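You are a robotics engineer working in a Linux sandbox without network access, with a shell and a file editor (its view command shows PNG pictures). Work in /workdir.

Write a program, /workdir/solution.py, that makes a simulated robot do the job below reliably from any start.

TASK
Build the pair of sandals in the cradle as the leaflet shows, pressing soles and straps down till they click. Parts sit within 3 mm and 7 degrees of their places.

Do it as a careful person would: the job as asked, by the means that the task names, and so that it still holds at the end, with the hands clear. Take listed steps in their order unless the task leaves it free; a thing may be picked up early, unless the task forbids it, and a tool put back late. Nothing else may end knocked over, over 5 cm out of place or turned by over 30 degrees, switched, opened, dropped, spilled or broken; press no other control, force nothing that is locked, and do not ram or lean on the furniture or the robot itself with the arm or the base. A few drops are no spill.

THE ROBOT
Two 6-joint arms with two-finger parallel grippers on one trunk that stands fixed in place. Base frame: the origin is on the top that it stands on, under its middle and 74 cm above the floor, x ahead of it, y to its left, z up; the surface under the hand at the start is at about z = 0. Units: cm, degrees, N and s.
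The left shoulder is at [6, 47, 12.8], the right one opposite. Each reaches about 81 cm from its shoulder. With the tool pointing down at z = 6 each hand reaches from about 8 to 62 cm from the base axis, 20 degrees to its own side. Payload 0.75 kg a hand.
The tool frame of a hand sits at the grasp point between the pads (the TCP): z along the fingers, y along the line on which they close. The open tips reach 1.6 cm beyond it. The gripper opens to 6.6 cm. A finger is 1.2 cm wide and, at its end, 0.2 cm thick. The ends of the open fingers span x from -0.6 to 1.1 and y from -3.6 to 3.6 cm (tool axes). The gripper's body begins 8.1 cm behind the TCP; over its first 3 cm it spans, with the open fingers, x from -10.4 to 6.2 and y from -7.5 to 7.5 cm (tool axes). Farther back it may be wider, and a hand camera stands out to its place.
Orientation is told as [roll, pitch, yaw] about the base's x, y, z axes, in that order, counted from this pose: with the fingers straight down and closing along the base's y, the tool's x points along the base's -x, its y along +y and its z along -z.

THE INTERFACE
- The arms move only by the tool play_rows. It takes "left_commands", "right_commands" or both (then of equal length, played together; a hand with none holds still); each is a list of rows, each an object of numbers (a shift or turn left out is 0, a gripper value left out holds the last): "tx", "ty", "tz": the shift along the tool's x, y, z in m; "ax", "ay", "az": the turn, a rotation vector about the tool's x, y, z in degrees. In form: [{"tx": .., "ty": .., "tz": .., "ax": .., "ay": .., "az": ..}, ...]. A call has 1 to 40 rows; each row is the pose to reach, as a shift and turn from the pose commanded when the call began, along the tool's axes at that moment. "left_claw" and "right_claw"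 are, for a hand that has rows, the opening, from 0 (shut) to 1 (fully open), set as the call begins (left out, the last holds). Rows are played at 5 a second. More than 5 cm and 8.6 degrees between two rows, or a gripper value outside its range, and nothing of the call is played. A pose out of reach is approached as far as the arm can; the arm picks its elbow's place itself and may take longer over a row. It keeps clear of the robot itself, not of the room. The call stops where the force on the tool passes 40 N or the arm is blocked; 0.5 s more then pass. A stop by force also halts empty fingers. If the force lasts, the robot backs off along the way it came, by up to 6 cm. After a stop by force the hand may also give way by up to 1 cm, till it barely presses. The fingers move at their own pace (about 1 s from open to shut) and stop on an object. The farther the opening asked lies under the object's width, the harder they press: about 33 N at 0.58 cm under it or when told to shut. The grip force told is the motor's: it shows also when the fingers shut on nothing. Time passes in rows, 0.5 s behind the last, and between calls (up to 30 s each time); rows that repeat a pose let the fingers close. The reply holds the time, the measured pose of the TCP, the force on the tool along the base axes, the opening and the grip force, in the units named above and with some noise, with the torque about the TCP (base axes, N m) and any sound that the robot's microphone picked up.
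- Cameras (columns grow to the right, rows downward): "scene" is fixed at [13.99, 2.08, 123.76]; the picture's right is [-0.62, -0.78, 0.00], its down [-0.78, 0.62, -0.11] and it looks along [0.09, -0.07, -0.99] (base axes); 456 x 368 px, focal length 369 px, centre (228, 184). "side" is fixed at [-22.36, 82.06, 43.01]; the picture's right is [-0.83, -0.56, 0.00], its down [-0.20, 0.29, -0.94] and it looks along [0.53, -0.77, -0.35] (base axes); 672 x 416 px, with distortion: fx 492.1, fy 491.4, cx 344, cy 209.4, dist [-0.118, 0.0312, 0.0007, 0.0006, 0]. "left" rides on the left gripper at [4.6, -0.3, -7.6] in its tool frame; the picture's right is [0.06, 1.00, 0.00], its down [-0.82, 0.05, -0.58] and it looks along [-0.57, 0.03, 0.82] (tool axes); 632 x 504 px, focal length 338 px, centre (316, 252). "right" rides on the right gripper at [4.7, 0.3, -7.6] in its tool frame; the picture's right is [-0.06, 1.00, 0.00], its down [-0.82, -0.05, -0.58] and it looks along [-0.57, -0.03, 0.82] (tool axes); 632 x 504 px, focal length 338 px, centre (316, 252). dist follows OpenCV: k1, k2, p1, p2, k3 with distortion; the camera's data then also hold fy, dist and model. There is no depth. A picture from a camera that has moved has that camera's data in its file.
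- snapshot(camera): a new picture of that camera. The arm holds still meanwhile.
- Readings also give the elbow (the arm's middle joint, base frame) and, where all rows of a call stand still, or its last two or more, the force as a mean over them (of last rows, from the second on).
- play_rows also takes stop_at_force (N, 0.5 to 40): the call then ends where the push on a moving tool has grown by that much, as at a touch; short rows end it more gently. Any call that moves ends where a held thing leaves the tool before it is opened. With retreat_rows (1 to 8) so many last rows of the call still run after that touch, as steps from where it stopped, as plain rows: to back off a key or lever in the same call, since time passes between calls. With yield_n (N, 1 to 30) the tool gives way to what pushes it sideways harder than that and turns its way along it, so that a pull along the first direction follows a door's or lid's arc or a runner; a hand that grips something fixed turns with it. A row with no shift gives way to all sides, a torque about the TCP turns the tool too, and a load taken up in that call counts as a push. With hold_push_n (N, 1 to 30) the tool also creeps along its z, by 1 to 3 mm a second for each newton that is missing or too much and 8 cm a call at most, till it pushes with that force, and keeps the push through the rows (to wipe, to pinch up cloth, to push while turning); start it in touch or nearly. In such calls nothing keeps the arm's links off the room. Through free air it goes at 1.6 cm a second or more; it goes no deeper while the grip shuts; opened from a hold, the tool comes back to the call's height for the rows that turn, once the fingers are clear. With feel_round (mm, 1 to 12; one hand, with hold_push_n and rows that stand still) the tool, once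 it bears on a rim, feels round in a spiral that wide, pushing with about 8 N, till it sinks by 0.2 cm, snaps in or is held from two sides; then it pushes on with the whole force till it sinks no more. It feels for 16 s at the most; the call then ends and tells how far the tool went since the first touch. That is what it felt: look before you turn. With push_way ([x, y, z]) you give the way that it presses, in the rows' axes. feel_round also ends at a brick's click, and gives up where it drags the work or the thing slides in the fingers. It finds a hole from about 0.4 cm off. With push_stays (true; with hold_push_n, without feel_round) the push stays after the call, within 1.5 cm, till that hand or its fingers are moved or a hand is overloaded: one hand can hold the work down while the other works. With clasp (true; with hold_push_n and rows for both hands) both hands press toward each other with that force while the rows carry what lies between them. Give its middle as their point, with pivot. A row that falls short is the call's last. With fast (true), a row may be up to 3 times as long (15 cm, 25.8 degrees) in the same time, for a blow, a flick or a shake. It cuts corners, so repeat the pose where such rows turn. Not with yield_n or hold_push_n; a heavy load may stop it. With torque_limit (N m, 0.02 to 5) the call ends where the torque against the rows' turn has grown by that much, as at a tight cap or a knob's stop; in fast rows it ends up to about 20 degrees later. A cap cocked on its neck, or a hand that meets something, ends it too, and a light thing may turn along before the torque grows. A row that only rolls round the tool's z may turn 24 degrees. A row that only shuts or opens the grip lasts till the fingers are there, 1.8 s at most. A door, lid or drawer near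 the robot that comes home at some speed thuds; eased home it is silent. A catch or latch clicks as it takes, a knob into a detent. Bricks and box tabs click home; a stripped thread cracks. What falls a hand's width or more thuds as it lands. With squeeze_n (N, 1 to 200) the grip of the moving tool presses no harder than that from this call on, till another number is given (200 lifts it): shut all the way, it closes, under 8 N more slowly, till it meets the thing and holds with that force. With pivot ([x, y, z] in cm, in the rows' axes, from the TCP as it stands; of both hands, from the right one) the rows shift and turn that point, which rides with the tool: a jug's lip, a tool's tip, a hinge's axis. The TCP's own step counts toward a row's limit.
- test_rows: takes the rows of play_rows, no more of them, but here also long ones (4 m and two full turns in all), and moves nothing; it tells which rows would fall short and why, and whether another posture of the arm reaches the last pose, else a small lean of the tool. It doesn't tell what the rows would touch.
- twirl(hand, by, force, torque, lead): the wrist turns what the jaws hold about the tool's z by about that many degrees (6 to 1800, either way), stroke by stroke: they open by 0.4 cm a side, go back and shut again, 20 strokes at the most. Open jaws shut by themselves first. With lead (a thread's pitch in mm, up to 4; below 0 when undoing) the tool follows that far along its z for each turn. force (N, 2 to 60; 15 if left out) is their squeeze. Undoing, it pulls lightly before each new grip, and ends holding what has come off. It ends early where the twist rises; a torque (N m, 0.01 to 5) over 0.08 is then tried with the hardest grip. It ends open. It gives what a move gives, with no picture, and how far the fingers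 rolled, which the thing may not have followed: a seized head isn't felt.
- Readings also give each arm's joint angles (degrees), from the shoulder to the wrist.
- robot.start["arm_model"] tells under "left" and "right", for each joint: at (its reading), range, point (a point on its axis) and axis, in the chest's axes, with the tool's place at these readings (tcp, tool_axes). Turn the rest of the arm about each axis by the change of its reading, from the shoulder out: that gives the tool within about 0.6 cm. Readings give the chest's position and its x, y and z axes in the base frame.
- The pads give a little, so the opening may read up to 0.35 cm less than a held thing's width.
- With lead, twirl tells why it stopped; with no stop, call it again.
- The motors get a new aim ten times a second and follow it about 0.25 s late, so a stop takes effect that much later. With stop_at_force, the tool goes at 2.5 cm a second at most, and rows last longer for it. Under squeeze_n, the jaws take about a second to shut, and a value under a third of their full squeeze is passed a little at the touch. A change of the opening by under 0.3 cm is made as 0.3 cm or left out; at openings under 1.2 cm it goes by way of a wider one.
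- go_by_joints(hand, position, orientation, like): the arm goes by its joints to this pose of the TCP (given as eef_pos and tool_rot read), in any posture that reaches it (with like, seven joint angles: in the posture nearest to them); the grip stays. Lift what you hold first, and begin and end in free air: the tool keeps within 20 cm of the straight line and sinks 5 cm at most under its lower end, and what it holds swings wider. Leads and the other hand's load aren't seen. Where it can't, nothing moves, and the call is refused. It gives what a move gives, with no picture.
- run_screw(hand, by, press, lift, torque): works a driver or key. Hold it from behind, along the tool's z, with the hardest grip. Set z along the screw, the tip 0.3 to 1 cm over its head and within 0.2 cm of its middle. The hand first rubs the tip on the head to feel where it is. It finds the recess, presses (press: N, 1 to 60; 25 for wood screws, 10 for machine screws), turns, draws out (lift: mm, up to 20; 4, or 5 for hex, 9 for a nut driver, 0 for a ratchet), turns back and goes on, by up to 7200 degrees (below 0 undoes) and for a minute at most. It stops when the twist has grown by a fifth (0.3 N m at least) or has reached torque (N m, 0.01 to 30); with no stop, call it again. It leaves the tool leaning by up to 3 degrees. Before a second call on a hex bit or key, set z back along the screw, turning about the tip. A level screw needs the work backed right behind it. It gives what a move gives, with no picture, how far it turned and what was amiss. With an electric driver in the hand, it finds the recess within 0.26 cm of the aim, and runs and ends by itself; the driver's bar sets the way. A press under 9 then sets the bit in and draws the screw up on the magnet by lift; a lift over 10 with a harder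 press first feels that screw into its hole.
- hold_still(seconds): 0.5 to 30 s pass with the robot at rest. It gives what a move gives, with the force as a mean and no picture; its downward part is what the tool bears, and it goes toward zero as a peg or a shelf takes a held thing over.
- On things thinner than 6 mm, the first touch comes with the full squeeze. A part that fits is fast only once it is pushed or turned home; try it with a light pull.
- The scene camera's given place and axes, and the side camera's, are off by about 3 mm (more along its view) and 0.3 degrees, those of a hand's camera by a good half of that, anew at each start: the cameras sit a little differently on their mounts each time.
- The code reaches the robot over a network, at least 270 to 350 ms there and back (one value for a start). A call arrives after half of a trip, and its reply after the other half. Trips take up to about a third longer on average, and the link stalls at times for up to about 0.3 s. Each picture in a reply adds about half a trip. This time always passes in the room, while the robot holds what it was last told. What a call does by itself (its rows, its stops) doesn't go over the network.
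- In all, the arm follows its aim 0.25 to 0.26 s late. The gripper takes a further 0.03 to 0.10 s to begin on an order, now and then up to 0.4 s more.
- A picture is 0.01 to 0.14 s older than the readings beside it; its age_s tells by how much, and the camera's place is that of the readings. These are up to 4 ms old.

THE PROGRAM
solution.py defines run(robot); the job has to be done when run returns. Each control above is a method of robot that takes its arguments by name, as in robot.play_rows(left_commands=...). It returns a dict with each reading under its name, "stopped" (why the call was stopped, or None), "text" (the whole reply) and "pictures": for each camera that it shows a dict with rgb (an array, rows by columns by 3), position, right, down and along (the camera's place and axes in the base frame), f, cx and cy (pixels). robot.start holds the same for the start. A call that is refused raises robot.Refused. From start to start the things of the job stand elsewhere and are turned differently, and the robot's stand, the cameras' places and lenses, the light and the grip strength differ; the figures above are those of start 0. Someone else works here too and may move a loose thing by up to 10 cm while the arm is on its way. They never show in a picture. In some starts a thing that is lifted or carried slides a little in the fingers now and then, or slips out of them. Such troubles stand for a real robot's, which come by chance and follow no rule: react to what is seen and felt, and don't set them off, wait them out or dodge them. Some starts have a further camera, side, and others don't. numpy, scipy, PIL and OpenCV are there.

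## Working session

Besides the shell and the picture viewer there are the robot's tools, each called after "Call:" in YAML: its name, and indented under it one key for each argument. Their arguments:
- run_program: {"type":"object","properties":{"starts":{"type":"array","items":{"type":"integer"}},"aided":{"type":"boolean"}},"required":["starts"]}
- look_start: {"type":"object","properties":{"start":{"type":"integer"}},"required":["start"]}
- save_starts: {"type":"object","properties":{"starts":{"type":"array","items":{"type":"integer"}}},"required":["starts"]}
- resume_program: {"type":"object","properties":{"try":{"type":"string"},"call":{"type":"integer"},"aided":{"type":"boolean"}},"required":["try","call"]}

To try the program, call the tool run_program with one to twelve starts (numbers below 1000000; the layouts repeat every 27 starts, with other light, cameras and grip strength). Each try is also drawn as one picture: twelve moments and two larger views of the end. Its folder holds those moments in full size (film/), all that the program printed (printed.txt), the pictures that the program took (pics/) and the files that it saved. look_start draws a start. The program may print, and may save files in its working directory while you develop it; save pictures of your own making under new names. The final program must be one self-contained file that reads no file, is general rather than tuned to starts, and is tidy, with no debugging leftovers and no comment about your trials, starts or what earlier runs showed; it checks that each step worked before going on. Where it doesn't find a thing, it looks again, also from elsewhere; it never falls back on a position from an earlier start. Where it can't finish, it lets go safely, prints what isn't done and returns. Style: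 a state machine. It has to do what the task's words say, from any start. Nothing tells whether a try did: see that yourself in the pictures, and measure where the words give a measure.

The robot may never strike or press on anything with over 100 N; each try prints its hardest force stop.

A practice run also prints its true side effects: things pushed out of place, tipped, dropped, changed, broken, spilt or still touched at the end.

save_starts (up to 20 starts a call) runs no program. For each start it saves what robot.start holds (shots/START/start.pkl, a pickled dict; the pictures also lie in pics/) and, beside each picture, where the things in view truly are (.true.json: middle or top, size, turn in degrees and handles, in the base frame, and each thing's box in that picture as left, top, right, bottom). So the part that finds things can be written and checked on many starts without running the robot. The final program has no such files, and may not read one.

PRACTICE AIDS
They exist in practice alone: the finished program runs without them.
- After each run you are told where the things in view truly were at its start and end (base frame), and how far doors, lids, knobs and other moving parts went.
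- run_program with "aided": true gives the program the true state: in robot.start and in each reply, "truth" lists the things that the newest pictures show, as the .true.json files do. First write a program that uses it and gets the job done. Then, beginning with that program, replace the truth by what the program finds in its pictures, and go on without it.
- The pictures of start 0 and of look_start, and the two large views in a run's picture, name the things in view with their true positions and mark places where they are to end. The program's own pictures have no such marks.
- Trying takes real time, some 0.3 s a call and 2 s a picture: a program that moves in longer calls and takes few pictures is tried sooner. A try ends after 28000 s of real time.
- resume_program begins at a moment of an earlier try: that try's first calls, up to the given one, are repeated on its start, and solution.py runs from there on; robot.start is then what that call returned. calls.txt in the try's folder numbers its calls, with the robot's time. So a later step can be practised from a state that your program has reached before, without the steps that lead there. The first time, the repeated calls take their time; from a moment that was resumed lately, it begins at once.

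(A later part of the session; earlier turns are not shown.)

Call:
run_program:
  starts: [168,169,170,171,253,173,201,204,208,209,210,211]

```text
start 168: the program ran to its end; ended at 1531 s after 773 calls; force stops 0; side effects: none; picture: runs/043_start168/film.png
truly, at the start (base frame, cm): left outsole middle [25.7, 15.2, 0.8], turned -176.0 degrees; heel cushion middle [29.3, 42.1, 0.8], turned 90.0 degrees; right outsole middle [31.2, -20.2, 0.8], turned -12.0 degrees; heel cushion middle [34.5, -56.9, 0.8], turned -147.0 degrees; left cork midsole middle [25.1, 24.6, 0.9], turned -1.0 degrees; left footbed middle [28.0, 34.9, 0.4], turned -5.0 degrees; heel strap middle [41.1, 42.4, 0.9], turned 178.0 degrees; ankle strap middle [48.4, 50.0, 0.8], turned -52.0 degrees; middle strap middle [62.3, 21.9, 0.8], turned -164.0 degrees; toe strap middle [11.5, 30.0, 0.8], turned 86.0 degrees; right cork midsole middle [30.7, -30.7, 0.9], turned 0.0 degrees; right footbed middle [30.7, -40.6, 0.4], turned 0.0 degrees; heel strap middle [60.3, -41.5, 0.9], turned -83.0 degrees; ankle strap middle [29.8, -49.3, 0.8], turned -104.0 degrees; middle strap middle [63.0, -34.8, 0.8], turned -125.0 degrees; toe strap middle [21.2, -38.4, 1.2], turned 154.0 degrees
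truly, at the end (base frame, cm): left outsole middle [32.2, 2.6, 2.0], turned 0.0 degrees; heel cushion middle [26.0, 2.7, 3.4], turned -34.0 degrees; right outsole middle [32.2, -8.6, 2.0], turned 0.0 degrees; heel cushion middle [26.0, -8.6, 3.4], turned -169.0 degrees; left cork midsole middle [32.2, 2.6, 3.0], turned 0.0 degrees; left footbed middle [32.2, 2.6, 3.9], turned 0.0 degrees; heel strap middle [26.3, 2.7, 5.1], turned 0.0 degrees; ankle strap middle [31.5, 2.8, 5.4], turned 180.0 degrees; middle strap middle [34.4, 2.8, 4.9], turned 180.0 degrees; toe strap middle [37.3, 2.5, 4.5], turned -180.0 degrees; right cork midsole middle [32.2, -8.6, 3.0], turned 0.0 degrees; right footbed middle [32.2, -8.6, 3.9], turned 0.0 degrees; heel strap middle [26.3, -8.7, 5.1], turned 0.0 degrees; ankle strap middle [31.5, -8.8, 5.4], turned -180.0 degrees; middle strap middle [34.4, -8.7, 4.9], turned -179.0 degrees; toe strap middle [37.3, -8.4, 4.5], turned -180.0 degrees
Both sandals are built.
Slides in the fingers: 5. Troubles: stopped in row 4 (right hand): the held thing left the tool; the commanded pose is now the measured one; the cork midsole isn't in the fingers.

start 169: the program ran to its end; ended at 1452 s after 716 calls; force stops 0; side effects: none; picture: runs/043_start169/film.png
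truly, at the start (base frame, cm): left outsole middle [20.4, 12.4, 0.8], turned 163.0 degrees; heel cushion middle [54.1, 34.2, 0.8], turned -36.0 degrees; right outsole middle [33.4, -21.6, 0.8], turned -4.0 degrees; heel cushion middle [53.4, -38.5, 0.8], turned 160.0 degrees; left cork midsole middle [29.0, 24.7, 0.9], turned -4.0 degrees; left footbed middle [29.8, 34.5, 0.4], turned 0.0 degrees; heel strap middle [58.8, 39.4, 0.9], turned 84.0 degrees; ankle strap middle [47.8, -0.4, 0.8], turned -98.0 degrees; middle strap middle [40.5, 34.9, 1.2], turned -2.0 degrees; toe strap middle [32.4, 46.4, 0.8], turned -144.0 degrees; right cork midsole middle [10.6, -29.3, 0.9], turned 6.0 degrees; right footbed middle [34.5, -37.9, 0.4], turned -10.0 degrees; heel strap middle [32.7, -52.6, 0.9], turned 119.0 degrees; ankle strap middle [47.6, -12.7, 0.8], turned -12.0 degrees; middle strap middle [42.2, -47.2, 0.8], turned -37.0 degrees; toe strap middle [28.2, -35.1, 1.2], turned 134.0 degrees
truly, at the end (base frame, cm): left outsole middle [32.3, 2.5, 2.0], turned 0.0 degrees; heel cushion middle [26.0, 2.6, 3.4], turned -34.0 degrees; right outsole middle [32.3, -8.5, 2.0], turned 0.0 degrees; heel cushion middle [26.0, -8.6, 3.4], turned -13.0 degrees; left cork midsole middle [32.3, 2.5, 3.0], turned 0.0 degrees; left footbed middle [32.3, 2.5, 3.9], turned 0.0 degrees; heel strap middle [26.4, 2.7, 5.1], turned 0.0 degrees; ankle strap middle [31.6, 2.8, 5.4], turned 180.0 degrees; middle strap middle [34.5, 2.7, 4.9], turned 180.0 degrees; toe strap middle [37.4, 2.4, 4.5], turned -180.0 degrees; right cork midsole middle [32.3, -8.5, 3.0], turned 0.0 degrees; right footbed middle [32.3, -8.5, 3.9], turned 0.0 degrees; heel strap middle [26.4, -8.6, 5.1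], turned -1.0 degrees; ankle strap middle [31.6, -8.7, 5.4], turned 180.0 degrees; middle strap middle [34.5, -8.7, 4.9], turned -180.0 degrees; toe strap middle [37.4, -8.4, 4.5], turned 180.0 degrees
Both sandals are built.
Slides in the fingers: 0. Troubles: none.

start 170: the program ran to its end; ended at 1493 s after 748 calls; force stops 0; side effects: none; picture: runs/043_start170/film.png
truly, at the start (base frame, cm): left outsole middle [26.8, 20.4, 0.8], turned -4.0 degrees; heel cushion middle [12.1, 3.4, 0.8], turned -65.0 degrees; right outsole middle [16.8, -15.6, 0.8], turned 2.0 degrees; heel cushion middle [47.1, -43.3, 0.8], turned 20.0 degrees; left cork midsole middle [28.8, 30.5, 0.9], turned 2.0 degrees; left footbed middle [25.7, 39.6, 0.4], turned 0.0 degrees; heel strap middle [34.5, 43.7, 0.9], turned -125.0 degrees; ankle strap middle [24.1, 49.9, 0.8], turned 158.0 degrees; middle strap middle [8.4, 22.4, 0.8], turned 70.0 degrees; toe strap middle [42.1, 47.0, 2.0], turned 69.0 degrees; right cork midsole middle [24.5, -25.4, 0.9], turned -1.0 degrees; right footbed middle [25.7, -35.6, 0.4], turned 0.0 degrees; heel strap middle [20.9, -52.6, 0.9], turned -50.0 degrees; ankle strap middle [34.9, -34.0, 1.3], turned 27.0 degrees; middle strap middle [25.8, -34.1, 1.5], turned 47.0 degrees; toe strap middle [24.7, -42.3, 0.8], turned -20.0 degrees
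truly, at the end (base frame, cm): left outsole middle [27.2, 7.6, 2.0], turned 0.0 degrees; heel cushion middle [21.0, 7.6, 3.4], turned 123.0 degrees; right outsole middle [27.3, -3.5, 2.0], turned 0.0 degrees; heel cushion middle [21.0, -3.6, 3.4], turned 9.0 degrees; left cork midsole middle [27.2, 7.6, 3.0], turned 0.0 degrees; left footbed middle [27.2, 7.6, 3.9], turned 0.0 degrees; heel strap middle [21.4, 7.7, 5.1], turned 1.0 degrees; ankle strap middle [26.5, 7.8, 5.4], turned 180.0 degrees; middle strap middle [29.5, 7.8, 4.9], turned 180.0 degrees; toe strap middle [32.4, 7.5, 4.5], turned 179.0 degrees; right cork midsole middle [27.3, -3.5, 3.0], turned 0.0 degrees; right footbed middle [27.3, -3.5, 3.9], turned 0.0 degrees; heel strap middle [21.4, -3.6, 5.1], turned 0.0 degrees; ankle strap middle [26.6, -3.7, 5.4], turned 180.0 degrees; middle strap middle [29.5, -3.7, 4.9], turned -180.0 degrees; toe strap middle [32.4, -3.4, 4.5], turned 180.0 degrees
Both sandals are built.
Slides in the fingers: 0. Troubles: none.

start 171: the program ran to its end; ended at 1399 s after 733 calls; force stops 0; side effects: none; picture: runs/043_start171/film.png
truly, at the start (base frame, cm): left outsole middle [33.9, 15.4, 0.8], turned -4.0 degrees; heel cushion middle [51.8, 24.5, 0.8], turned 150.0 degrees; right outsole middle [33.3, -19.8, 0.8], turned 1.0 degrees; heel cushion middle [20.9, -52.5, 0.8], turned 177.0 degrees; left cork midsole middle [30.9, 24.9, 0.9], turned -2.0 degrees; left footbed middle [25.6, 35.9, 0.4], turned 12.0 degrees; heel strap middle [38.7, 36.5, 0.9], turned -96.0 degrees; ankle strap middle [47.7, -1.2, 0.8], turned 41.0 degrees; middle strap middle [50.7, 45.6, 0.8], turned -65.0 degrees; toe strap middle [33.7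, 48.0, 0.8], turned -160.0 degrees; right cork midsole middle [30.2, -29.7, 0.9], turned -5.0 degrees; right footbed middle [28.8, -41.8, 0.4], turned -8.0 degrees; heel strap middle [13.3, -31.6, 0.9], turned -119.0 degrees; ankle strap middle [48.2, -10.4, 0.8], turned -102.0 degrees; middle strap middle [34.2, -39.4, 1.3], turned 82.0 degrees; toe strap middle [59.1, -28.9, 0.8], turned -7.0 degrees
truly, at the end (base frame, cm): left outsole middle [32.2, 2.6, 2.0], turned 0.0 degrees; heel cushion middle [26.0, 2.7, 3.4], turned -11.0 degrees; right outsole middle [32.2, -8.6, 2.0], turned -1.0 degrees; heel cushion middle [25.9, -8.5, 3.4], turned 170.0 degrees; left cork midsole middle [32.2, 2.6, 3.0], turned 0.0 degrees; left footbed middle [32.2, 2.6, 3.9], turned 0.0 degrees; heel strap middle [26.4, 2.8, 5.1], turned 0.0 degrees; ankle strap middle [31.5, 2.8, 5.4], turned 179.0 degrees; middle strap middle [34.5, 2.8, 4.9], turned 180.0 degrees; toe strap middle [37.4, 2.5, 4.5], turned 179.0 degrees; right cork midsole middle [32.2, -8.6, 3.0], turned -1.0 degrees; right footbed middle [32.2, -8.6, 3.9], turned -1.0 degrees; heel strap middle [26.4, -8.6, 5.1], turned -1.0 degrees; ankle strap middle [31.5, -8.8, 5.4], turned 180.0 degrees; middle strap middle [34.4, -8.8, 4.9], turned 179.0 degrees; toe strap middle [37.4, -8.5, 4.5], turned 180.0 degrees
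Both sandals are built.
Slides in the fingers: 0. Troubles: none.

start 253: the program ran to its end; ended at 1481 s after 751 calls; force stops 0; side effects: none; picture: runs/043_start253/film.png
truly, at the start (base frame, cm): left outsole middle [28.5, 13.9, 0.8], turned 5.0 degrees; heel cushion middle [11.3, 36.1, 0.8], turned 164.0 degrees; right outsole middle [29.0, -20.1, 0.8], turned -4.0 degrees; heel cushion middle [56.2, -44.0, 0.8], turned -105.0 degrees; left cork midsole middle [26.8, 25.1, 0.9], turned -4.0 degrees; left footbed middle [25.5, 34.8, 0.4], turned 5.0 degrees; heel strap middle [38.8, 34.6, 0.9], turned 75.0 degrees; ankle strap middle [42.4, 16.6, 0.8], turned 6.0 degrees; middle strap middle [37.7, 44.9, 0.8], turned 77.0 degrees; toe strap middle [61.1, 36.8, 0.8], turned -7.0 degrees; right cork midsole middle [27.0, -31.0, 0.9], turned -7.0 degrees; right footbed middle [24.7, -43.2, 0.4], turned 10.0 degrees; heel strap middle [57.0, -26.6, 0.9], turned -51.0 degrees; ankle strap middle [14.2, -1.4, 0.8], turned -142.0 degrees; middle strap middle [46.0, 3.1, 0.8], turned 82.0 degrees; toe strap middle [33.9, -54.7, 0.8], turned 166.0 degrees
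truly, at the end (base frame, cm): left outsole middle [32.2, 2.6, 2.0], turned 1.0 degrees; heel cushion middle [26.0, 2.6, 3.4], turned -126.0 degrees; right outsole middle [32.3, -8.5, 2.0], turned 0.0 degrees; heel cushion middle [26.0, -8.5, 3.4], turned 179.0 degrees; left cork midsole middle [32.2, 2.6, 3.0], turned 1.0 degrees; left footbed middle [32.2, 2.6, 3.9], turned 1.0 degrees; heel strap middle [26.3, 2.6, 5.1], turned 1.0 degrees; ankle strap middle [31.5, 2.8, 5.4], turned -180.0 degrees; middle strap middle [34.4, 2.8, 4.9], turned -180.0 degrees; toe strap middle [37.3, 2.5, 4.5], turned -180.0 degrees; right cork midsole middle [32.3, -8.5, 3.0], turned -1.0 degrees; right footbed middle [32.3, -8.6, 3.9], turned -1.0 degrees; heel strap middle [26.4, -8.6, 5.1], turned 0.0 degrees; ankle strap middle [31.6, -8.8, 5.4], turned 179.0 degrees; middle strap middle [34.5, -8.7, 4.9], turned 179.0 degrees; toe strap middle [37.4, -8.5, 4.5], turned 179.0 degrees
Both sandals are built.
Slides in the fingers: 0. Troubles: none.

start 173: the program ran to its end; ended at 1392 s after 731 calls; force stops 0; side effects: none; picture: runs/043_start173/film.png
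truly, at the start (base frame, cm): left outsole middle [17.6, 12.5, 0.8], turned 1.0 degrees; heel cushion middle [19.7, 23.3, 0.8], turned 52.0 degrees; right outsole middle [33.8, -24.1, 0.8], turned 162.0 degrees; heel cushion middle [47.2, -54.2, 0.8], turned -131.0 degrees; left cork midsole middle [33.4, 23.1, 0.9], turned -1.0 degrees; left footbed middle [23.7, 37.4, 0.4], turned -20.0 degrees; heel strap middle [29.9, 49.7, 0.9], turned 17.0 degrees; ankle strap middle [46.8, 0.8, 0.8], turned -102.0 degrees; middle strap middle [24.6, 35.8, 1.5], turned -172.0 degrees; toe strap middle [42.9, 47.8, 0.8], turned -27.0 degrees; right cork midsole middle [37.2, -54.4, 0.9], turned -103.0 degrees; right footbed middle [24.4, -39.1, 0.4], turned -6.0 degrees; heel strap middle [23.3, -56.3, 0.9], turned 107.0 degrees; ankle strap middle [10.2, -28.5, 0.8], turned 69.0 degrees; middle strap middle [59.7, -43.7, 0.8], turned 70.0 degrees; toe strap middle [58.4, -30.1, 0.8], turned 163.0 degrees
truly, at the end (base frame, cm): left outsole middle [32.3, 2.5, 2.0], turned 0.0 degrees; heel cushion middle [26.0, 2.5, 3.4], turned 6.0 degrees; right outsole middle [32.2, -8.6, 2.0], turned 0.0 degrees; heel cushion middle [25.9, -8.7, 3.4], turned -146.0 degrees; left cork midsole middle [32.3, 2.5, 3.0], turned 0.0 degrees; left footbed middle [32.3, 2.5, 3.9], turned 1.0 degrees; heel strap middle [26.4, 2.6, 5.1], turned 1.0 degrees; ankle strap middle [31.6, 2.7, 5.4], turned -180.0 degrees; middle strap middle [34.5, 2.7, 4.9], turned -180.0 degrees; toe strap middle [37.4, 2.4, 4.5], turned -180.0 degrees; right cork midsole middle [32.2, -8.6, 3.0], turned 0.0 degrees; right footbed middle [32.2, -8.6, 3.9], turned 1.0 degrees; heel strap middle [26.3, -8.8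, 5.1], turned 0.0 degrees; ankle strap middle [31.5, -8.8, 5.4], turned -180.0 degrees; middle strap middle [34.4, -8.8, 4.9], turned 180.0 degrees; toe strap middle [37.3, -8.5, 4.5], turned -180.0 degrees
Both sandals are built.
Slides in the fingers: 1. Troubles: the cork midsole doesn't lie in its place; stopped in row 14 (right hand): the held thing left the tool; the commanded pose is now the measured one; the toe strap isn't in the fingers.

start 201: the program ran to its end; ended at 1444 s after 729 calls; force stops 0; side effects: none; picture: runs/043_start201/film.png
truly, at the start (base frame, cm): left outsole middle [28.1, 8.1, 0.8], turned 0.0 degrees; heel cushion middle [59.3, 18.3, 0.8], turned -163.0 degrees; right outsole middle [31.2, -26.0, 0.8], turned 5.0 degrees; heel cushion middle [42.4, -33.9, 0.8], turned 29.0 degrees; left cork midsole middle [32.5, 19.6, 0.9], turned 11.0 degrees; left footbed middle [33.1, 30.8, 0.4], turned 5.0 degrees; heel strap middle [47.2, 2.8, 1.0], turned -6.0 degrees; ankle strap middle [16.5, -6.6, 0.8], turned -162.0 degrees; middle strap middle [41.4, 33.6, 1.1], turned 24.0 degrees; toe strap middle [47.0, 26.7, 2.0], turned 91.0 degrees; right cork midsole middle [30.7, -35.7, 0.9], turned 0.0 degrees; right footbed middle [26.2, -47.5, 0.4], turned -22.0 degrees; heel strap middle [37.8, -58.2, 0.9], turned -37.0 degrees; ankle strap middle [51.5, -12.3, 0.8], turned 134.0 degrees; middle strap middle [41.6, -47.4, 0.8], turned -64.0 degrees; toe strap middle [55.9, -45.7, 0.8], turned -19.0 degrees
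truly, at the end (base frame, cm): left outsole middle [32.2, -2.4, 2.0], turned 0.0 degrees; heel cushion middle [25.9, -2.3, 3.4], turned -115.0 degrees; right outsole middle [32.2, -13.5, 2.0], turned 0.0 degrees; heel cushion middle [25.9, -13.6, 3.4], turned -57.0 degrees; left cork midsole middle [32.2, -2.4, 3.0], turned 0.0 degrees; left footbed middle [32.2, -2.4, 3.9], turned 0.0 degrees; heel strap middle [26.3, -2.3, 5.1], turned 0.0 degrees; ankle strap middle [31.5, -2.2, 5.4], turned -179.0 degrees; middle strap middle [34.4, -2.2, 4.9], turned 180.0 degrees; toe strap middle [37.3, -2.5, 4.5], turned -180.0 degrees; right cork midsole middle [32.2, -13.5, 3.0], turned 0.0 degrees; right footbed middle [32.2, -13.5, 3.9], turned 0.0 degrees; heel strap middle [26.4, -13.7, 5.1], turned 0.0 degrees; ankle strap middle [31.5, -13.7, 5.4], turned -180.0 degrees; middle strap middle [34.5, -13.7, 4.9], turned -179.0 degrees; toe strap middle [37.4, -13.4, 4.5], turned 180.0 degrees
Both sandals are built.
Slides in the fingers: 0. Troubles: stopped in row 3 (left hand): the held thing left the tool; the commanded pose is now the measured one; the toe strap isn't in the fingers.

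start 204: the program ran to its end; ended at 1504 s after 781 calls; force stops 0; side effects: none; picture: runs/043_start204/film.png
truly, at the start (base frame, cm): left outsole middle [30.7, 14.7, 0.8], turned 0.0 degrees; heel cushion middle [62.3, 18.8, 0.8], turned -146.0 degrees; right outsole middle [28.9, -20.8, 0.8], turned 3.0 degrees; heel cushion middle [59.7, -40.1, 0.8], turned -123.0 degrees; left cork midsole middle [24.1, 23.8, 0.9], turned 177.0 degrees; left footbed middle [25.6, 38.3, 0.4], turned 2.0 degrees; heel strap middle [33.4, 45.3, 0.9], turned 96.0 degrees; ankle strap middle [59.6, 42.3, 0.8], turned 60.0 degrees; middle strap middle [43.0, 16.4, 0.8], turned -1.0 degrees; toe strap middle [49.3, 46.7, 0.8], turned -42.0 degrees; right cork midsole middle [30.2, -31.1, 0.9], turned -5.0 degrees; right footbed middle [27.0, -42.0, 0.4], turned 0.0 degrees; heel strap middle [26.3, -54.0, 0.9], turned 61.0 degrees; ankle strap middle [21.8, -12.9, 2.9], turned 32.0 degrees; toe strap middle [35.4, -45.9, 1.2], turned -52.0 degrees; sandal leaflet middle [62.2, -6.7, 13.3], turned -94.0 degrees
truly, at the end (base frame, cm): left outsole middle [32.2, 2.6, 2.0], turned 0.0 degrees; heel cushion middle [26.0, 2.7, 3.4], turned 102.0 degrees; right outsole middle [32.2, -8.6, 2.0], turned 0.0 degrees; heel cushion middle [26.0, -8.6, 3.4], turned -169.0 degrees; left cork midsole middle [32.2, 2.6, 3.0], turned 0.0 degrees; left footbed middle [32.2, 2.6, 3.9], turned 0.0 degrees; heel strap middle [26.3, 2.7, 5.1], turned 1.0 degrees; ankle strap middle [31.5, 2.8, 5.4], turned -180.0 degrees; middle strap middle [34.4, 2.8, 4.9], turned 180.0 degrees; toe strap middle [37.4, 2.5, 4.5], turned 179.0 degrees; right cork midsole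 middle [32.2, -8.6, 3.0], turned 0.0 degrees; right footbed middle [32.2, -8.6, 3.9], turned 0.0 degrees; heel strap middle [26.4, -8.7, 5.1], turned -1.0 degrees; ankle strap middle [31.5, -8.8, 5.4], turned 179.0 degrees; middle strap middle [34.4, -8.8, 4.9], turned -180.0 degrees; toe strap middle [37.4, -8.5, 4.5], turned 180.0 degrees
Both sandals are built.
Slides in the fingers: 1. Troubles: stopped in row 1 (left hand): the held thing left the tool; the commanded pose is now the measured one; the outsole isn't in the fingers; the outsole doesn't show in its place.

start 208: the program ran to its end; ended at 1466 s after 737 calls; force stops 0; side effects: none; picture: runs/043_start208/film.png
truly, at the start (base frame, cm): left outsole middle [31.2, 13.1, 0.8], turned -7.0 degrees; heel cushion middle [21.0, 47.0, 0.8], turned -169.0 degrees; right outsole middle [30.7, -20.8, 0.8], turned 0.0 degrees; heel cushion middle [40.0, -50.4, 0.8], turned -5.0 degrees; left cork midsole middle [23.6, 24.5, 0.9], turned -3.0 degrees; left footbed middle [27.6, 37.1, 0.4], turned 26.0 degrees; heel strap middle [43.3, 41.7, 0.9], turned 93.0 degrees; ankle strap middle [65.3, 28.4, 0.8], turned -63.0 degrees; middle strap middle [48.2, 1.7, 0.8], turned -89.0 degrees; toe strap middle [33.8, 40.9, 1.3], turned 11.0 degrees; right cork midsole middle [19.4, -30.6, 0.9], turned -1.0 degrees; right footbed middle [24.5, -42.9, 0.4], turned -10.0 degrees; heel strap middle [24.1, -56.0, 0.9], turned 152.0 degrees; ankle strap middle [39.2, -31.5, 0.8], turned -89.0 degrees; middle strap middle [25.6, -43.3, 1.5], turned 169.0 degrees; toe strap middle [58.0, -37.0, 0.8], turned -113.0 degrees
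truly, at the end (base frame, cm): left outsole middle [32.2, 2.6, 2.0], turned 0.0 degrees; heel cushion middle [26.0, 2.6, 3.4], turned 162.0 degrees; right outsole middle [32.3, -8.5, 2.0], turned 0.0 degrees; heel cushion middle [26.0, -8.6, 3.4], turned -140.0 degrees; left cork midsole middle [32.2, 2.6, 3.0], turned 0.0 degrees; left footbed middle [32.2, 2.6, 3.9], turned 0.0 degrees; heel strap middle [26.4, 2.7, 5.1], turned 1.0 degrees; ankle strap middle [31.5, 2.8, 5.4], turned -180.0 degrees; middle strap middle [34.4, 2.8, 4.9], turned 180.0 degrees; toe strap middle [37.4, 2.5, 4.5], turned 180.0 degrees; right cork midsole middle [32.3, -8.5, 3.0], turned 0.0 degrees; right footbed middle [32.3, -8.5, 3.9], turned 0.0 degrees; heel strap middle [26.4, -8.7, 5.1], turned 0.0 degrees; ankle strap middle [31.6, -8.7, 5.4], turned 180.0 degrees; middle strap middle [34.5, -8.7, 4.9], turned 180.0 degrees; toe strap middle [37.4, -8.4, 4.5], turned -180.0 degrees
Both sandals are built.
Slides in the fingers: 0. Troubles: the outsole isn't where it was.

start 209: the program ran to its end; ended at 1948 s after 994 calls; force stops 0; side effects: none; picture: runs/043_start209/film.png
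truly, at the start (base frame, cm): left outsole middle [46.2, 42.7, 0.8], turned 171.0 degrees; heel cushion middle [58.6, 25.6, 0.8], turned -17.0 degrees; right outsole middle [28.6, -25.8, 0.8], turned 175.0 degrees; heel cushion middle [12.4, -34.5, 0.8], turned 173.0 degrees; left cork midsole middle [23.1, 12.6, 0.9], turned 135.0 degrees; left footbed middle [27.5, 27.1, 0.4], turned 7.0 degrees; heel strap middle [21.8, 39.4, 0.9], turned 11.0 degrees; ankle strap middle [54.2, 17.3, 0.8], turned -160.0 degrees; middle strap middle [36.8, 10.0, 0.8], turned 168.0 degrees; toe strap middle [28.1, 31.1, 1.2], turned 89.0 degrees; right cork midsole middle [30.7, -35.6, 0.9], turned 0.0 degrees; right footbed middle [30.5, -46.1, 0.4], turned -5.0 degrees; heel strap middle [47.6, -13.0, 0.9], turned -145.0 degrees; ankle strap middle [47.6, -6.5, 0.8], turned 17.0 degrees; middle strap middle [16.3, -58.5, 0.8], turned 159.0 degrees; toe strap middle [24.7, -59.9, 0.8], turned 33.0 degrees
truly, at the end (base frame, cm): left outsole middle [32.2, -2.4, 2.0], turned 0.0 degrees; heel cushion middle [26.0, -2.3, 3.4], turned -152.0 degrees; right outsole middle [32.2, -13.6, 2.0], turned 0.0 degrees; heel cushion middle [26.0, -13.5, 3.4], turned 25.0 degrees; left cork midsole middle [32.2, -2.4, 3.0], turned 0.0 degrees; left footbed middle [32.2, -2.4, 3.9], turned 0.0 degrees; heel strap middle [26.3, -2.2, 5.1], turned -1.0 degrees; ankle strap middle [31.5, -2.2, 5.4], turned -180.0 degrees; middle strap middle [34.4, -2.2, 4.9], turned 179.0 degrees; toe strap middle [37.3, -2.5, 4.5], turned -180.0 degrees; right cork midsole middle [32.2, -13.6, 3.0], turned 0.0 degrees; right footbed middle [32.2, -13.6, 3.9], turned -1.0 degrees; heel strap middle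 [26.4, -13.7, 5.1], turned 0.0 degrees; ankle strap middle [31.5, -13.8, 5.4], turned -180.0 degrees; middle strap middle [34.5, -13.8, 4.9], turned -180.0 degrees; toe strap middle [37.4, -13.5, 4.5], turned 179.0 degrees
Both sandals are built.
Slides in the fingers: 1. Troubles: the outsole doesn't lie in its place; the outsole doesn't lie in its place; the middle strap isn't where it was.

start 210: the program ran to its end; ended at 927 s after 471 calls; force stops 0; side effects: none; picture: runs/043_start210/film.png
truly, at the start (base frame, cm): left outsole middle [30.7, 14.7, 0.8], turned 0.0 degrees; heel cushion middle [32.8, 50.7, 0.8], turned -88.0 degrees; right outsole middle [29.5, -18.8, 0.8], turned 173.0 degrees; heel cushion middle [53.3, -45.4, 0.8], turned 10.0 degrees; left cork midsole middle [24.4, 24.2, 0.9], turned -5.0 degrees; left footbed middle [25.1, 35.0, 0.4], turned 12.0 degrees; heel strap middle [43.0, 14.3, 0.9], turned 86.0 degrees; ankle strap middle [60.3, 36.3, 0.8], turned 20.0 degrees; middle strap middle [17.2, 7.9, 0.8], turned -156.0 degrees; toe strap middle [53.4, 34.3, 0.8], turned -156.0 degrees; right cork midsole middle [28.9, -30.2, 0.9], turned -5.0 degrees; right footbed middle [30.8, -40.7, 0.4], turned -2.0 degrees; heel strap middle [33.0, -56.7, 0.9], turned -28.0 degrees; ankle strap middle [36.1, -48.4, 0.8], turned 132.0 degrees; middle strap middle [29.2, -44.3, 1.2], turned -127.0 degrees; toe strap middle [43.3, -24.6, 0.8], turned 30.0 degrees
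truly, at the end (base frame, cm): left outsole middle [32.2, 2.5, 2.0], turned 0.0 degrees; heel cushion middle [14.4, -39.1, 1.2], turned -94.0 degrees; right outsole middle [32.2, -8.5, 2.0], turned 0.0 degrees; heel cushion middle [25.9, -8.6, 3.4], turned -113.0 degrees; left cork midsole middle [32.2, 2.5, 3.0], turned 0.0 degrees; left footbed middle [25.1, 35.0, 0.4], turned 12.0 degrees; heel strap middle [43.0, 14.3, 0.9], turned 86.0 degrees; ankle strap middle [60.3, 36.3, 0.8], turned 20.0 degrees; middle strap middle [17.2, 7.9, 0.8], turned -156.0 degrees; toe strap middle [53.4, 34.3, 0.8], turned -156.0 degrees; right cork midsole middle [32.2, -8.5, 3.0], turned 0.0 degrees; right footbed middle [30.8, -40.7, 0.4], turned -2.0 degrees; heel strap middle [33.0, -56.7, 0.9], turned -28.0 degrees; ankle strap middle [36.1, -48.4, 0.8], turned 132.0 degrees; middle strap middle [29.2, -44.3, 1.2], turned -127.0 degrees; toe strap middle [43.3, -24.6, 0.8], turned 30.0 degrees
Not done: left heel cushion, left footbed, right footbed, left toe strap, right toe strap, left middle strap, right middle strap, left ankle strap, right ankle strap, left heel strap, right heel strap.
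Slides in the fingers: 0. Troubles: stopped in row 6 (left hand): the held thing left the tool; the commanded pose is now the measured one; the heel cushion isn't in the fingers; no hand gets the heel cushion built in; no hand gets the heel cushion built in; no hand gets the heel cushion built in; no hand gets the heel cushion built in; no hand gets the heel cushion built in.

start 211: the program ran to its end; ended at 1347 s after 686 calls; force stops 0; side effects: none; picture: runs/043_start211/film.png
truly, at the start (base frame, cm): left outsole middle [30.7, 14.7, 0.8], turned 0.0 degrees; heel cushion middle [39.8, 23.2, 0.8], turned 0.0 degrees; right outsole middle [48.0, -3.9, 0.8], turned 88.0 degrees; heel cushion middle [42.8, -52.5, 0.8], turned 176.0 degrees; left cork midsole middle [20.5, 23.3, 0.9], turned 2.0 degrees; left footbed middle [31.4, 33.6, 0.4], turned 7.0 degrees; heel strap middle [32.2, 47.0, 0.9], turned -81.0 degrees; ankle strap middle [43.2, 45.9, 0.8], turned 107.0 degrees; middle strap middle [26.8, 34.7, 1.5], turned 120.0 degrees; toe strap middle [15.6, 31.6, 0.8], turned 90.0 degrees; right cork midsole middle [31.2, -24.8, 0.9], turned 7.0 degrees; right footbed middle [31.1, -37.7, 0.4], turned 1.0 degrees; heel strap middle [33.3, -45.8, 0.9], turned -141.0 degrees; ankle strap middle [19.9, -37.5, 1.1], turned -176.0 degrees; middle strap middle [42.5, -58.6, 0.8], turned 130.0 degrees; toe strap middle [34.5, -55.8, 0.8], turned -71.0 degrees
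truly, at the end (base frame, cm): left outsole middle [32.3, 2.5, 2.0], turned 0.0 degrees; heel cushion middle [26.0, 2.5, 3.4], turned -169.0 degrees; right outsole middle [32.3, -8.5, 2.0], turned 0.0 degrees; heel cushion middle [25.9, -8.6, 3.4], turned 124.0 degrees; left cork midsole middle [32.3, 2.5, 3.0], turned 1.0 degrees; left footbed middle [32.3, 2.5, 3.9], turned 1.0 degrees; heel strap middle [26.4, 2.6, 5.1], turned 1.0 degrees; ankle strap middle [31.6, 2.7, 5.4], turned -180.0 degrees; middle strap middle [34.5, 2.7, 4.9], turned -180.0 degrees; toe strap middle [37.4, 2.4, 4.5], turned -180.0 degrees; right cork midsole middle [32.3, -8.5, 3.0], turned 0.0 degrees; right footbed middle [32.3, -8.6, 3.9], turned 0.0 degrees; heel strap middle [26.4, -8.7, 5.1], turned 0.0 degrees; ankle strap middle [31.6, -8.8, 5.4], turned 180.0 degrees; middle strap middle [34.5, -8.7, 4.9], turned -180.0 degrees; toe strap middle [37.4, -8.4, 4.5], turned -179.0 degrees
Both sandals are built.
Slides in the fingers: 0. Troubles: none.
```

View /workdir/runs/043_start210/film.png

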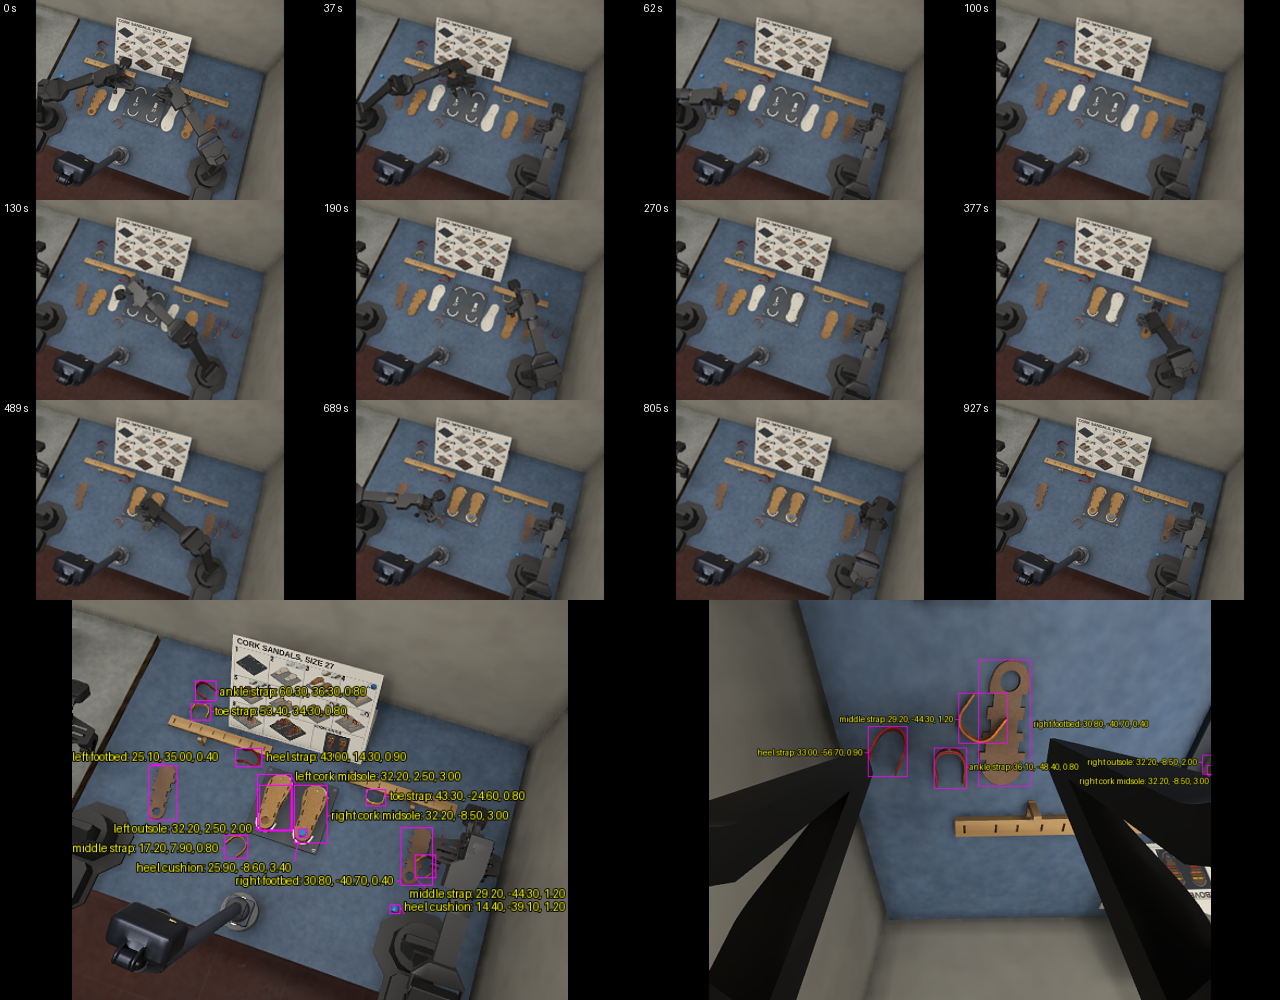

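```bash
cd /workdir
ls runs/043_start210; ls runs/043_start210/pics | wc -l; grep -n "left the tool" runs/043_start210/calls.txt | cut -c1-200; cut -c1-160 runs/043_start210/calls.txt | sed -n '255,330p'
```

```text
calls.txt
film
film.png
pics
printed.txt
solution.py
346
255 557.7 s play_rows
256 561.4 s play_rows
257 565.3 s play_rows
258 565.6 s snapshot
259 567.3 s play_rows
260 568.5 s play_rows
261 570.1 s play_rows
262 570.4 s snapshot
263 573.0 s play_rows
264 576.3 s play_rows
265 578.0 s play_rows
266 578.3 s snapshot
267 583.0 s play_rows
268 585.6 s play_rows
269 587.1 s play_rows
270 588.2 s go_by_joints
271 588.5 s snapshot
272 589.8 s play_rows
273 592.2 s play_rows
274 593.7 s play_rows
275 595.1 s play_rows
276 599.6 s play_rows
277 601.3 s play_rows
278 601.7 s snapshot
279 604.1 s play_rows
280 604.4 s snapshot
281 608.7 s play_rows
282 612.4 s play_rows
283 612.8 s snapshot
284 615.4 s play_rows
285 615.7 s snapshot
286 618.0 s play_rows
287 620.8 s play_rows
288 621.0 s snapshot
289 624.8 s play_rows
290 625.1 s snapshot
291 629.5 s play_rows
292 629.8 s snapshot
293 633.6 s play_rows
294 634.0 s snapshot
295 637.1 s play_rows
296 637.5 s snapshot
297 640.2 s play_rows
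298 640.5 s snapshot
299 642.5 s play_rows
300 642.8 s snapshot
301 645.6 s play_rows
302 645.8 s snapshot
303 648.9 s play_rows
304 649.2 s snapshot
305 652.8 s play_rows
306 653.1 s snapshot
307 655.1 s play_rows
308 655.4 s snapshot
309 657.5 s play_rows
310 657.9 s snapshot
311 662.6 s play_rows
312 663.9 s play_rows
313 665.9 s play_rows
314 666.2 s snapshot
315 668.8 s play_rows
316 669.1 s snapshot
317 672.0 s play_rows
318 672.3 s snapshot
319 674.6 s play_rows
320 675.0 s snapshot
321 679.6 s play_rows
322 680.0 s snapshot
323 683.8 s play_rows
324 684.1 s snapshot
325 686.2 s play_rows
326 686.6 s snapshot
327 689.0 s play_rows
328 689.3 s snapshot
329 692.6 s play_rows
330 693.0 s snapshot
```

```bash
cd /workdir; cat src/h_plan.py
```

```text
from g_bench import *
# ------------------------------------------------------------------ planning

OUT_OF_REACH = 20


@dataclass
class Move:
    """One arm takes one part to a pose: into the sandal of a side, or aside to be built in there later."""
    cost: float
    arm: Hand
    part: Thing
    grasp: Grasp
    target: np.ndarray
    side: int
    builds: bool
    clear_of: tuple = ()  # the parts that it makes way for


def cheapest(moves):
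    return min((move for move in moves if move and move.cost < np.inf), key=lambda move: move.cost, default=None)


def letting_go(grasps):
    return replace(grasps.closed, opening=grasps.release)


class Descents:
    """The grasps with which a hand can move straight down to a part that lies in one attitude, and up from it.

    Level pads are best. Snagging is the cost of a grasp whose fingers may meet the part on that way.
    """

    def __init__(self, part, pose, grasps, snagging=np.inf, most=9999):
        tools = pose @ part.kind.turns[:, None] @ grasps.pose
        lean = np.abs(tools[..., Z, Y])
        turn, k = np.nonzero((lean < 0.8) & (tools[..., Z, Z] < -0.3))
        points = put(tools[turn, k], fingers(FINGER_SKIN, grasps.opening[k]))
        snags = (points[..., Z] < height_map(put(pose, part.shape.cloud), empty=-9)[cells_of(points)]).any(-1)
        costs = 4 * lean[turn, k] + grasps.cost[k] + np.where(snags, snagging, 0)
        best = costs.argsort()[:min(np.isfinite(costs).sum(), most * len(part.kind.turns))]
        self.size, self.turn, self.k, self.costs = lean.shape, turn[best], k[best], costs[best]
        self.tools, self.openings = part.kind.turns[self.turn] @ grasps.pose[self.k], grasps.opening[self.k]

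    def efforts(self, obstacles, poses):
        """How hard it is to hold the part in these poses: by pose, by the part's turn and by grasp."""
        efforts = np.full((len(poses), *self.size), np.inf)
        efforts[:, self.turn, self.k] = obstacles.effort(poses[:, None] @ self.tools, self.openings) + self.costs
        return efforts


class Planner:
    """Finds moves for one part that is meant for the sandal of a side, leaving some other parts out of account."""

    def __init__(self, bench, arms, part, side, without=()):
        self.bench, self.part, self.kind, self.side = bench, part, part.kind, side
        self.held = part not in bench.loose
        self.leeway, self.snagging = (0.25, 6) if self.held else (0, np.inf)
        self.obstacles = {arm: bench.obstacles(arm, part, *without) for arm in arms}
        self.grasps = self.kind.grasps(part.side)

    def takes(self):
        """For each arm, the grasps with which it can take the part where it lies, the best first."""
        pose, takes = self.part.grounded, {}
        descents = Descents(self.part, pose, self.grasps)
        for arm, obstacles in self.obstacles.items():
            efforts = descents.efforts(obstacles, pose[None])[0]
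            for fumble in self.bench.fumbles:
                offsets = put(pose @ self.kind.turns[:, None] @ self.grasps.pose, FINGERTIP) - put(fumble, FINGERTIP)
                efforts += 2 * (norm(offsets, axis=-1).max(-1) < 0.9)
            turns = self.kind.turns[efforts.argmin(0)]
            grasps = replace(self.grasps, pose=turns @ self.grasps.pose, cost=efforts.min(0))
            if np.isfinite(grasps.cost).any():
                takes[arm] = grasps[grasps.cost.argsort()[:np.isfinite(grasps.cost).sum()]]
        return takes

    def seatings(self, arm, grasps):
        """By turn and grasp: how hard it is to build the part in."""
        goal = raised(self.bench.goal(self.kind, self.side), self.leeway)
        finals = replace(letting_go(grasps), cost=np.where(grasps.final, 0, np.inf))
        descents = Descents(self.part, goal, finals, self.snagging)
        return 1.5 * descents.efforts(self.obstacles[arm], goal[None])[0] + grasps.cost

    def build_in(self, takes):
        moves = []
        for arm, grasps in takes.items():
            costs = self.seatings(arm, grasps)
            turn, k = np.unravel_index(costs.argmin(), costs.shape)
            target = self.bench.goal(self.kind, self.side) @ self.kind.turns[turn]
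            moves.append(Move(costs.min(), arm, self.part, grasps[k], target, self.side, True))
        return cheapest(moves)

    def free_spots(self, taken):
        """Places on the bench with room for the part, the handiest first, and their costs."""
        room = cv2.distanceTransform((~taken).astype(np.uint8), cv2.DIST_L2, 5) * CELL
        spots = level(grid(np.arange(4, 70, 3.0), np.arange(-66, 67, 3.0)), 0)
        spots = spots[self.bench.holds(spots, -8) & (room[cells_of(spots)] > 3)]
        costs = (0.03 * norm(spots - self.part.middle, axis=1) + 0.03 * norm(spots - self.bench.cradle.middle, axis=1)
                 - 0.2 * room[cells_of(spots)].clip(0, 8))
        return zip(spots[costs.argsort()], np.sort(costs) - costs.min(initial=np.inf))

    def layings(self):
        """The ways to put the part down: what each costs, its pose then, and the pose that it will be built in from."""
        shape, halfway = self.part.shape, self.kind.halfway or {}
        rests = resting(shape, *self.kind.rests[:1 if halfway else 2])
        ways = [(3 * rank, rest, rest) for rank, rest in enumerate(rests)]
        ways += [(extra, *resting(shape, turn), rests[0]) for extra, turn in halfway.items()]
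        if self.held:
            hanging, = resting(shape, shift(*-self.part.pose[:3, 3]) @ self.part.pose)
            settled = replace(self.part, pose=hanging).settled
            ways += [(12 + 15 * drop, raised(hanging, drop), settled) for drop in (0, 1)]
        return ways

    def lay_aside(self, takes, clear_of=()):
        """A move to a free place from which the part can best be built in."""
        best, shape = None, self.part.shape
        taken = np.all([obstacles.maps[-1] > 0 for obstacles in self.obstacles.values()], 0)
        for thing in clear_of:
            taken |= widen(height_map(thing.cloud), 4, 0) > 0
        spots, cloud = list(self.free_spots(taken)), shape.cloud[::len(shape.cloud) // 200 + 1]
        finals = self.grasps[self.grasps.final & (self.grasps.cost < 1.2)]
        seatings = {arm: self.seatings(arm, finals).min(0) for arm in self.obstacles}
        for extra, rest, taken_from in self.layings() if takes else ():
            agains = {arm: Descents(self.part, taken_from, replace(finals, cost=costs)[np.isfinite(costs)])
                      for arm, costs in seatings.items()}
            leaves = {arm: Descents(self.part, rest, letting_go(grasps), self.snagging, 60)
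                      for arm, grasps in takes.items()}
            for tried, (spot, detour) in enumerate(spots[:30] + spots[30::4]):
                if best and (best.cost < extra + detour + 3 or tried > 30 and best.cost < 10):
                    break
                places = shift(*spot) @ spin(Z, np.arange(0, 360, 20))
                places = places[~taken[cells_of(put(places @ rest, cloud))].any(-1)]
                efforts = [again.efforts(self.obstacles[arm], places @ taken_from) for arm, again in agains.items()]
                onward = np.min([effort.min((1, 2), initial=OUT_OF_REACH) for effort in efforts], 0)
                poses, onward = places[onward.argsort()[:8]] @ rest, np.sort(onward)[:8]
                for arm, leave in leaves.items() if len(poses) else ():
                    costs = leave.efforts(self.obstacles[arm], raised(poses, self.leeway))
                    costs = costs + onward[:, None, None] + detour + extra
                    i, turn, k = np.unravel_index(costs.argmin(), costs.shape)
                    target = poses[i] @ self.kind.turns[turn]
                    move = Move(costs.min(), arm, self.part, takes[arm][k], target, self.side, False, clear_of)
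                    best = cheapest([best, move])
        return best

    def best(self, takes):
        """Builds the part in, or first lays it aside where that is much easier."""
        direct = self.build_in(takes)
        if direct and direct.cost < 5.5:
            return direct
        aside = self.lay_aside(takes)
        return cheapest([direct, aside and replace(aside, cost=aside.cost + 1.5 + 3 * self.part.moves)])


def next_move(bench, arms, part, builds=True, waiting=()):
    """The next move toward building a part in, or only toward getting it out of the way of those that are waiting."""
    side, waiting = bench.side_for(part), (*waiting, part)
    goal = Thing(part.shape, bench.goal(part.kind, side))
    above = bench.over(part, 0.35) + (bench.over(goal, 50) if builds else [])
    if len(waiting) > 4:
        return None
    for other in above:
        if other not in waiting:
            return next_move(bench, arms, other, False, waiting)

    def plan(*without):
        planner = Planner(bench, arms, part, side, without)
        return planner.best(planner.takes()) if builds else planner.lay_aside(planner.takes(), clear_of=waiting[:-1])

    move = plan()
    if move and (move.cost < OUT_OF_REACH or not builds):
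        return move
    neighbours = [other for other in bench.loose if other not in waiting
                  and (other in bench.near(part.middle, 11) or builds and other in bench.near(goal.middle, 11))]
    eased = plan(*neighbours) if neighbours else None
    if eased and (not move or eased.cost < OUT_OF_REACH):
        gains = [(cheapest([plan(other)]) or replace(eased, cost=99)).cost + 0.1 * norm(other.middle - part.middle)
                 for other in neighbours]
        for k in np.argsort(gains):
            if clearing := next_move(bench, arms, neighbours[k], False, waiting):
                return clearing
    return move


def plan_press(bench, arms, part, point, likely):
    """The arm and the tool's pose for pressing on a point of a part with the shut fingertips."""
    yaw, slant, heading = grid([-90, 90, -60, 60, -120, 120], [0, 12, 24], np.arange(0, 360, 45)).T
    tools = point @ spin(Z, heading) @ spin(Y, slant) @ spin(Z, yaw - heading) @ DOWN @ shift(*-TIP)
    awkward = slant / 12 + np.abs(np.abs(yaw) - 90) / 60
    costs = [bench.obstacles(arm, part).effort(raised(tools, 0.6), 0) + awkward + (arm is not likely) for arm in arms]
    if np.isinf(costs).all():
        raise Trouble("no hand can press there")
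    i, k = np.unravel_index(np.argmin(costs), np.shape(costs))
    return arms[i], tools[k]
```

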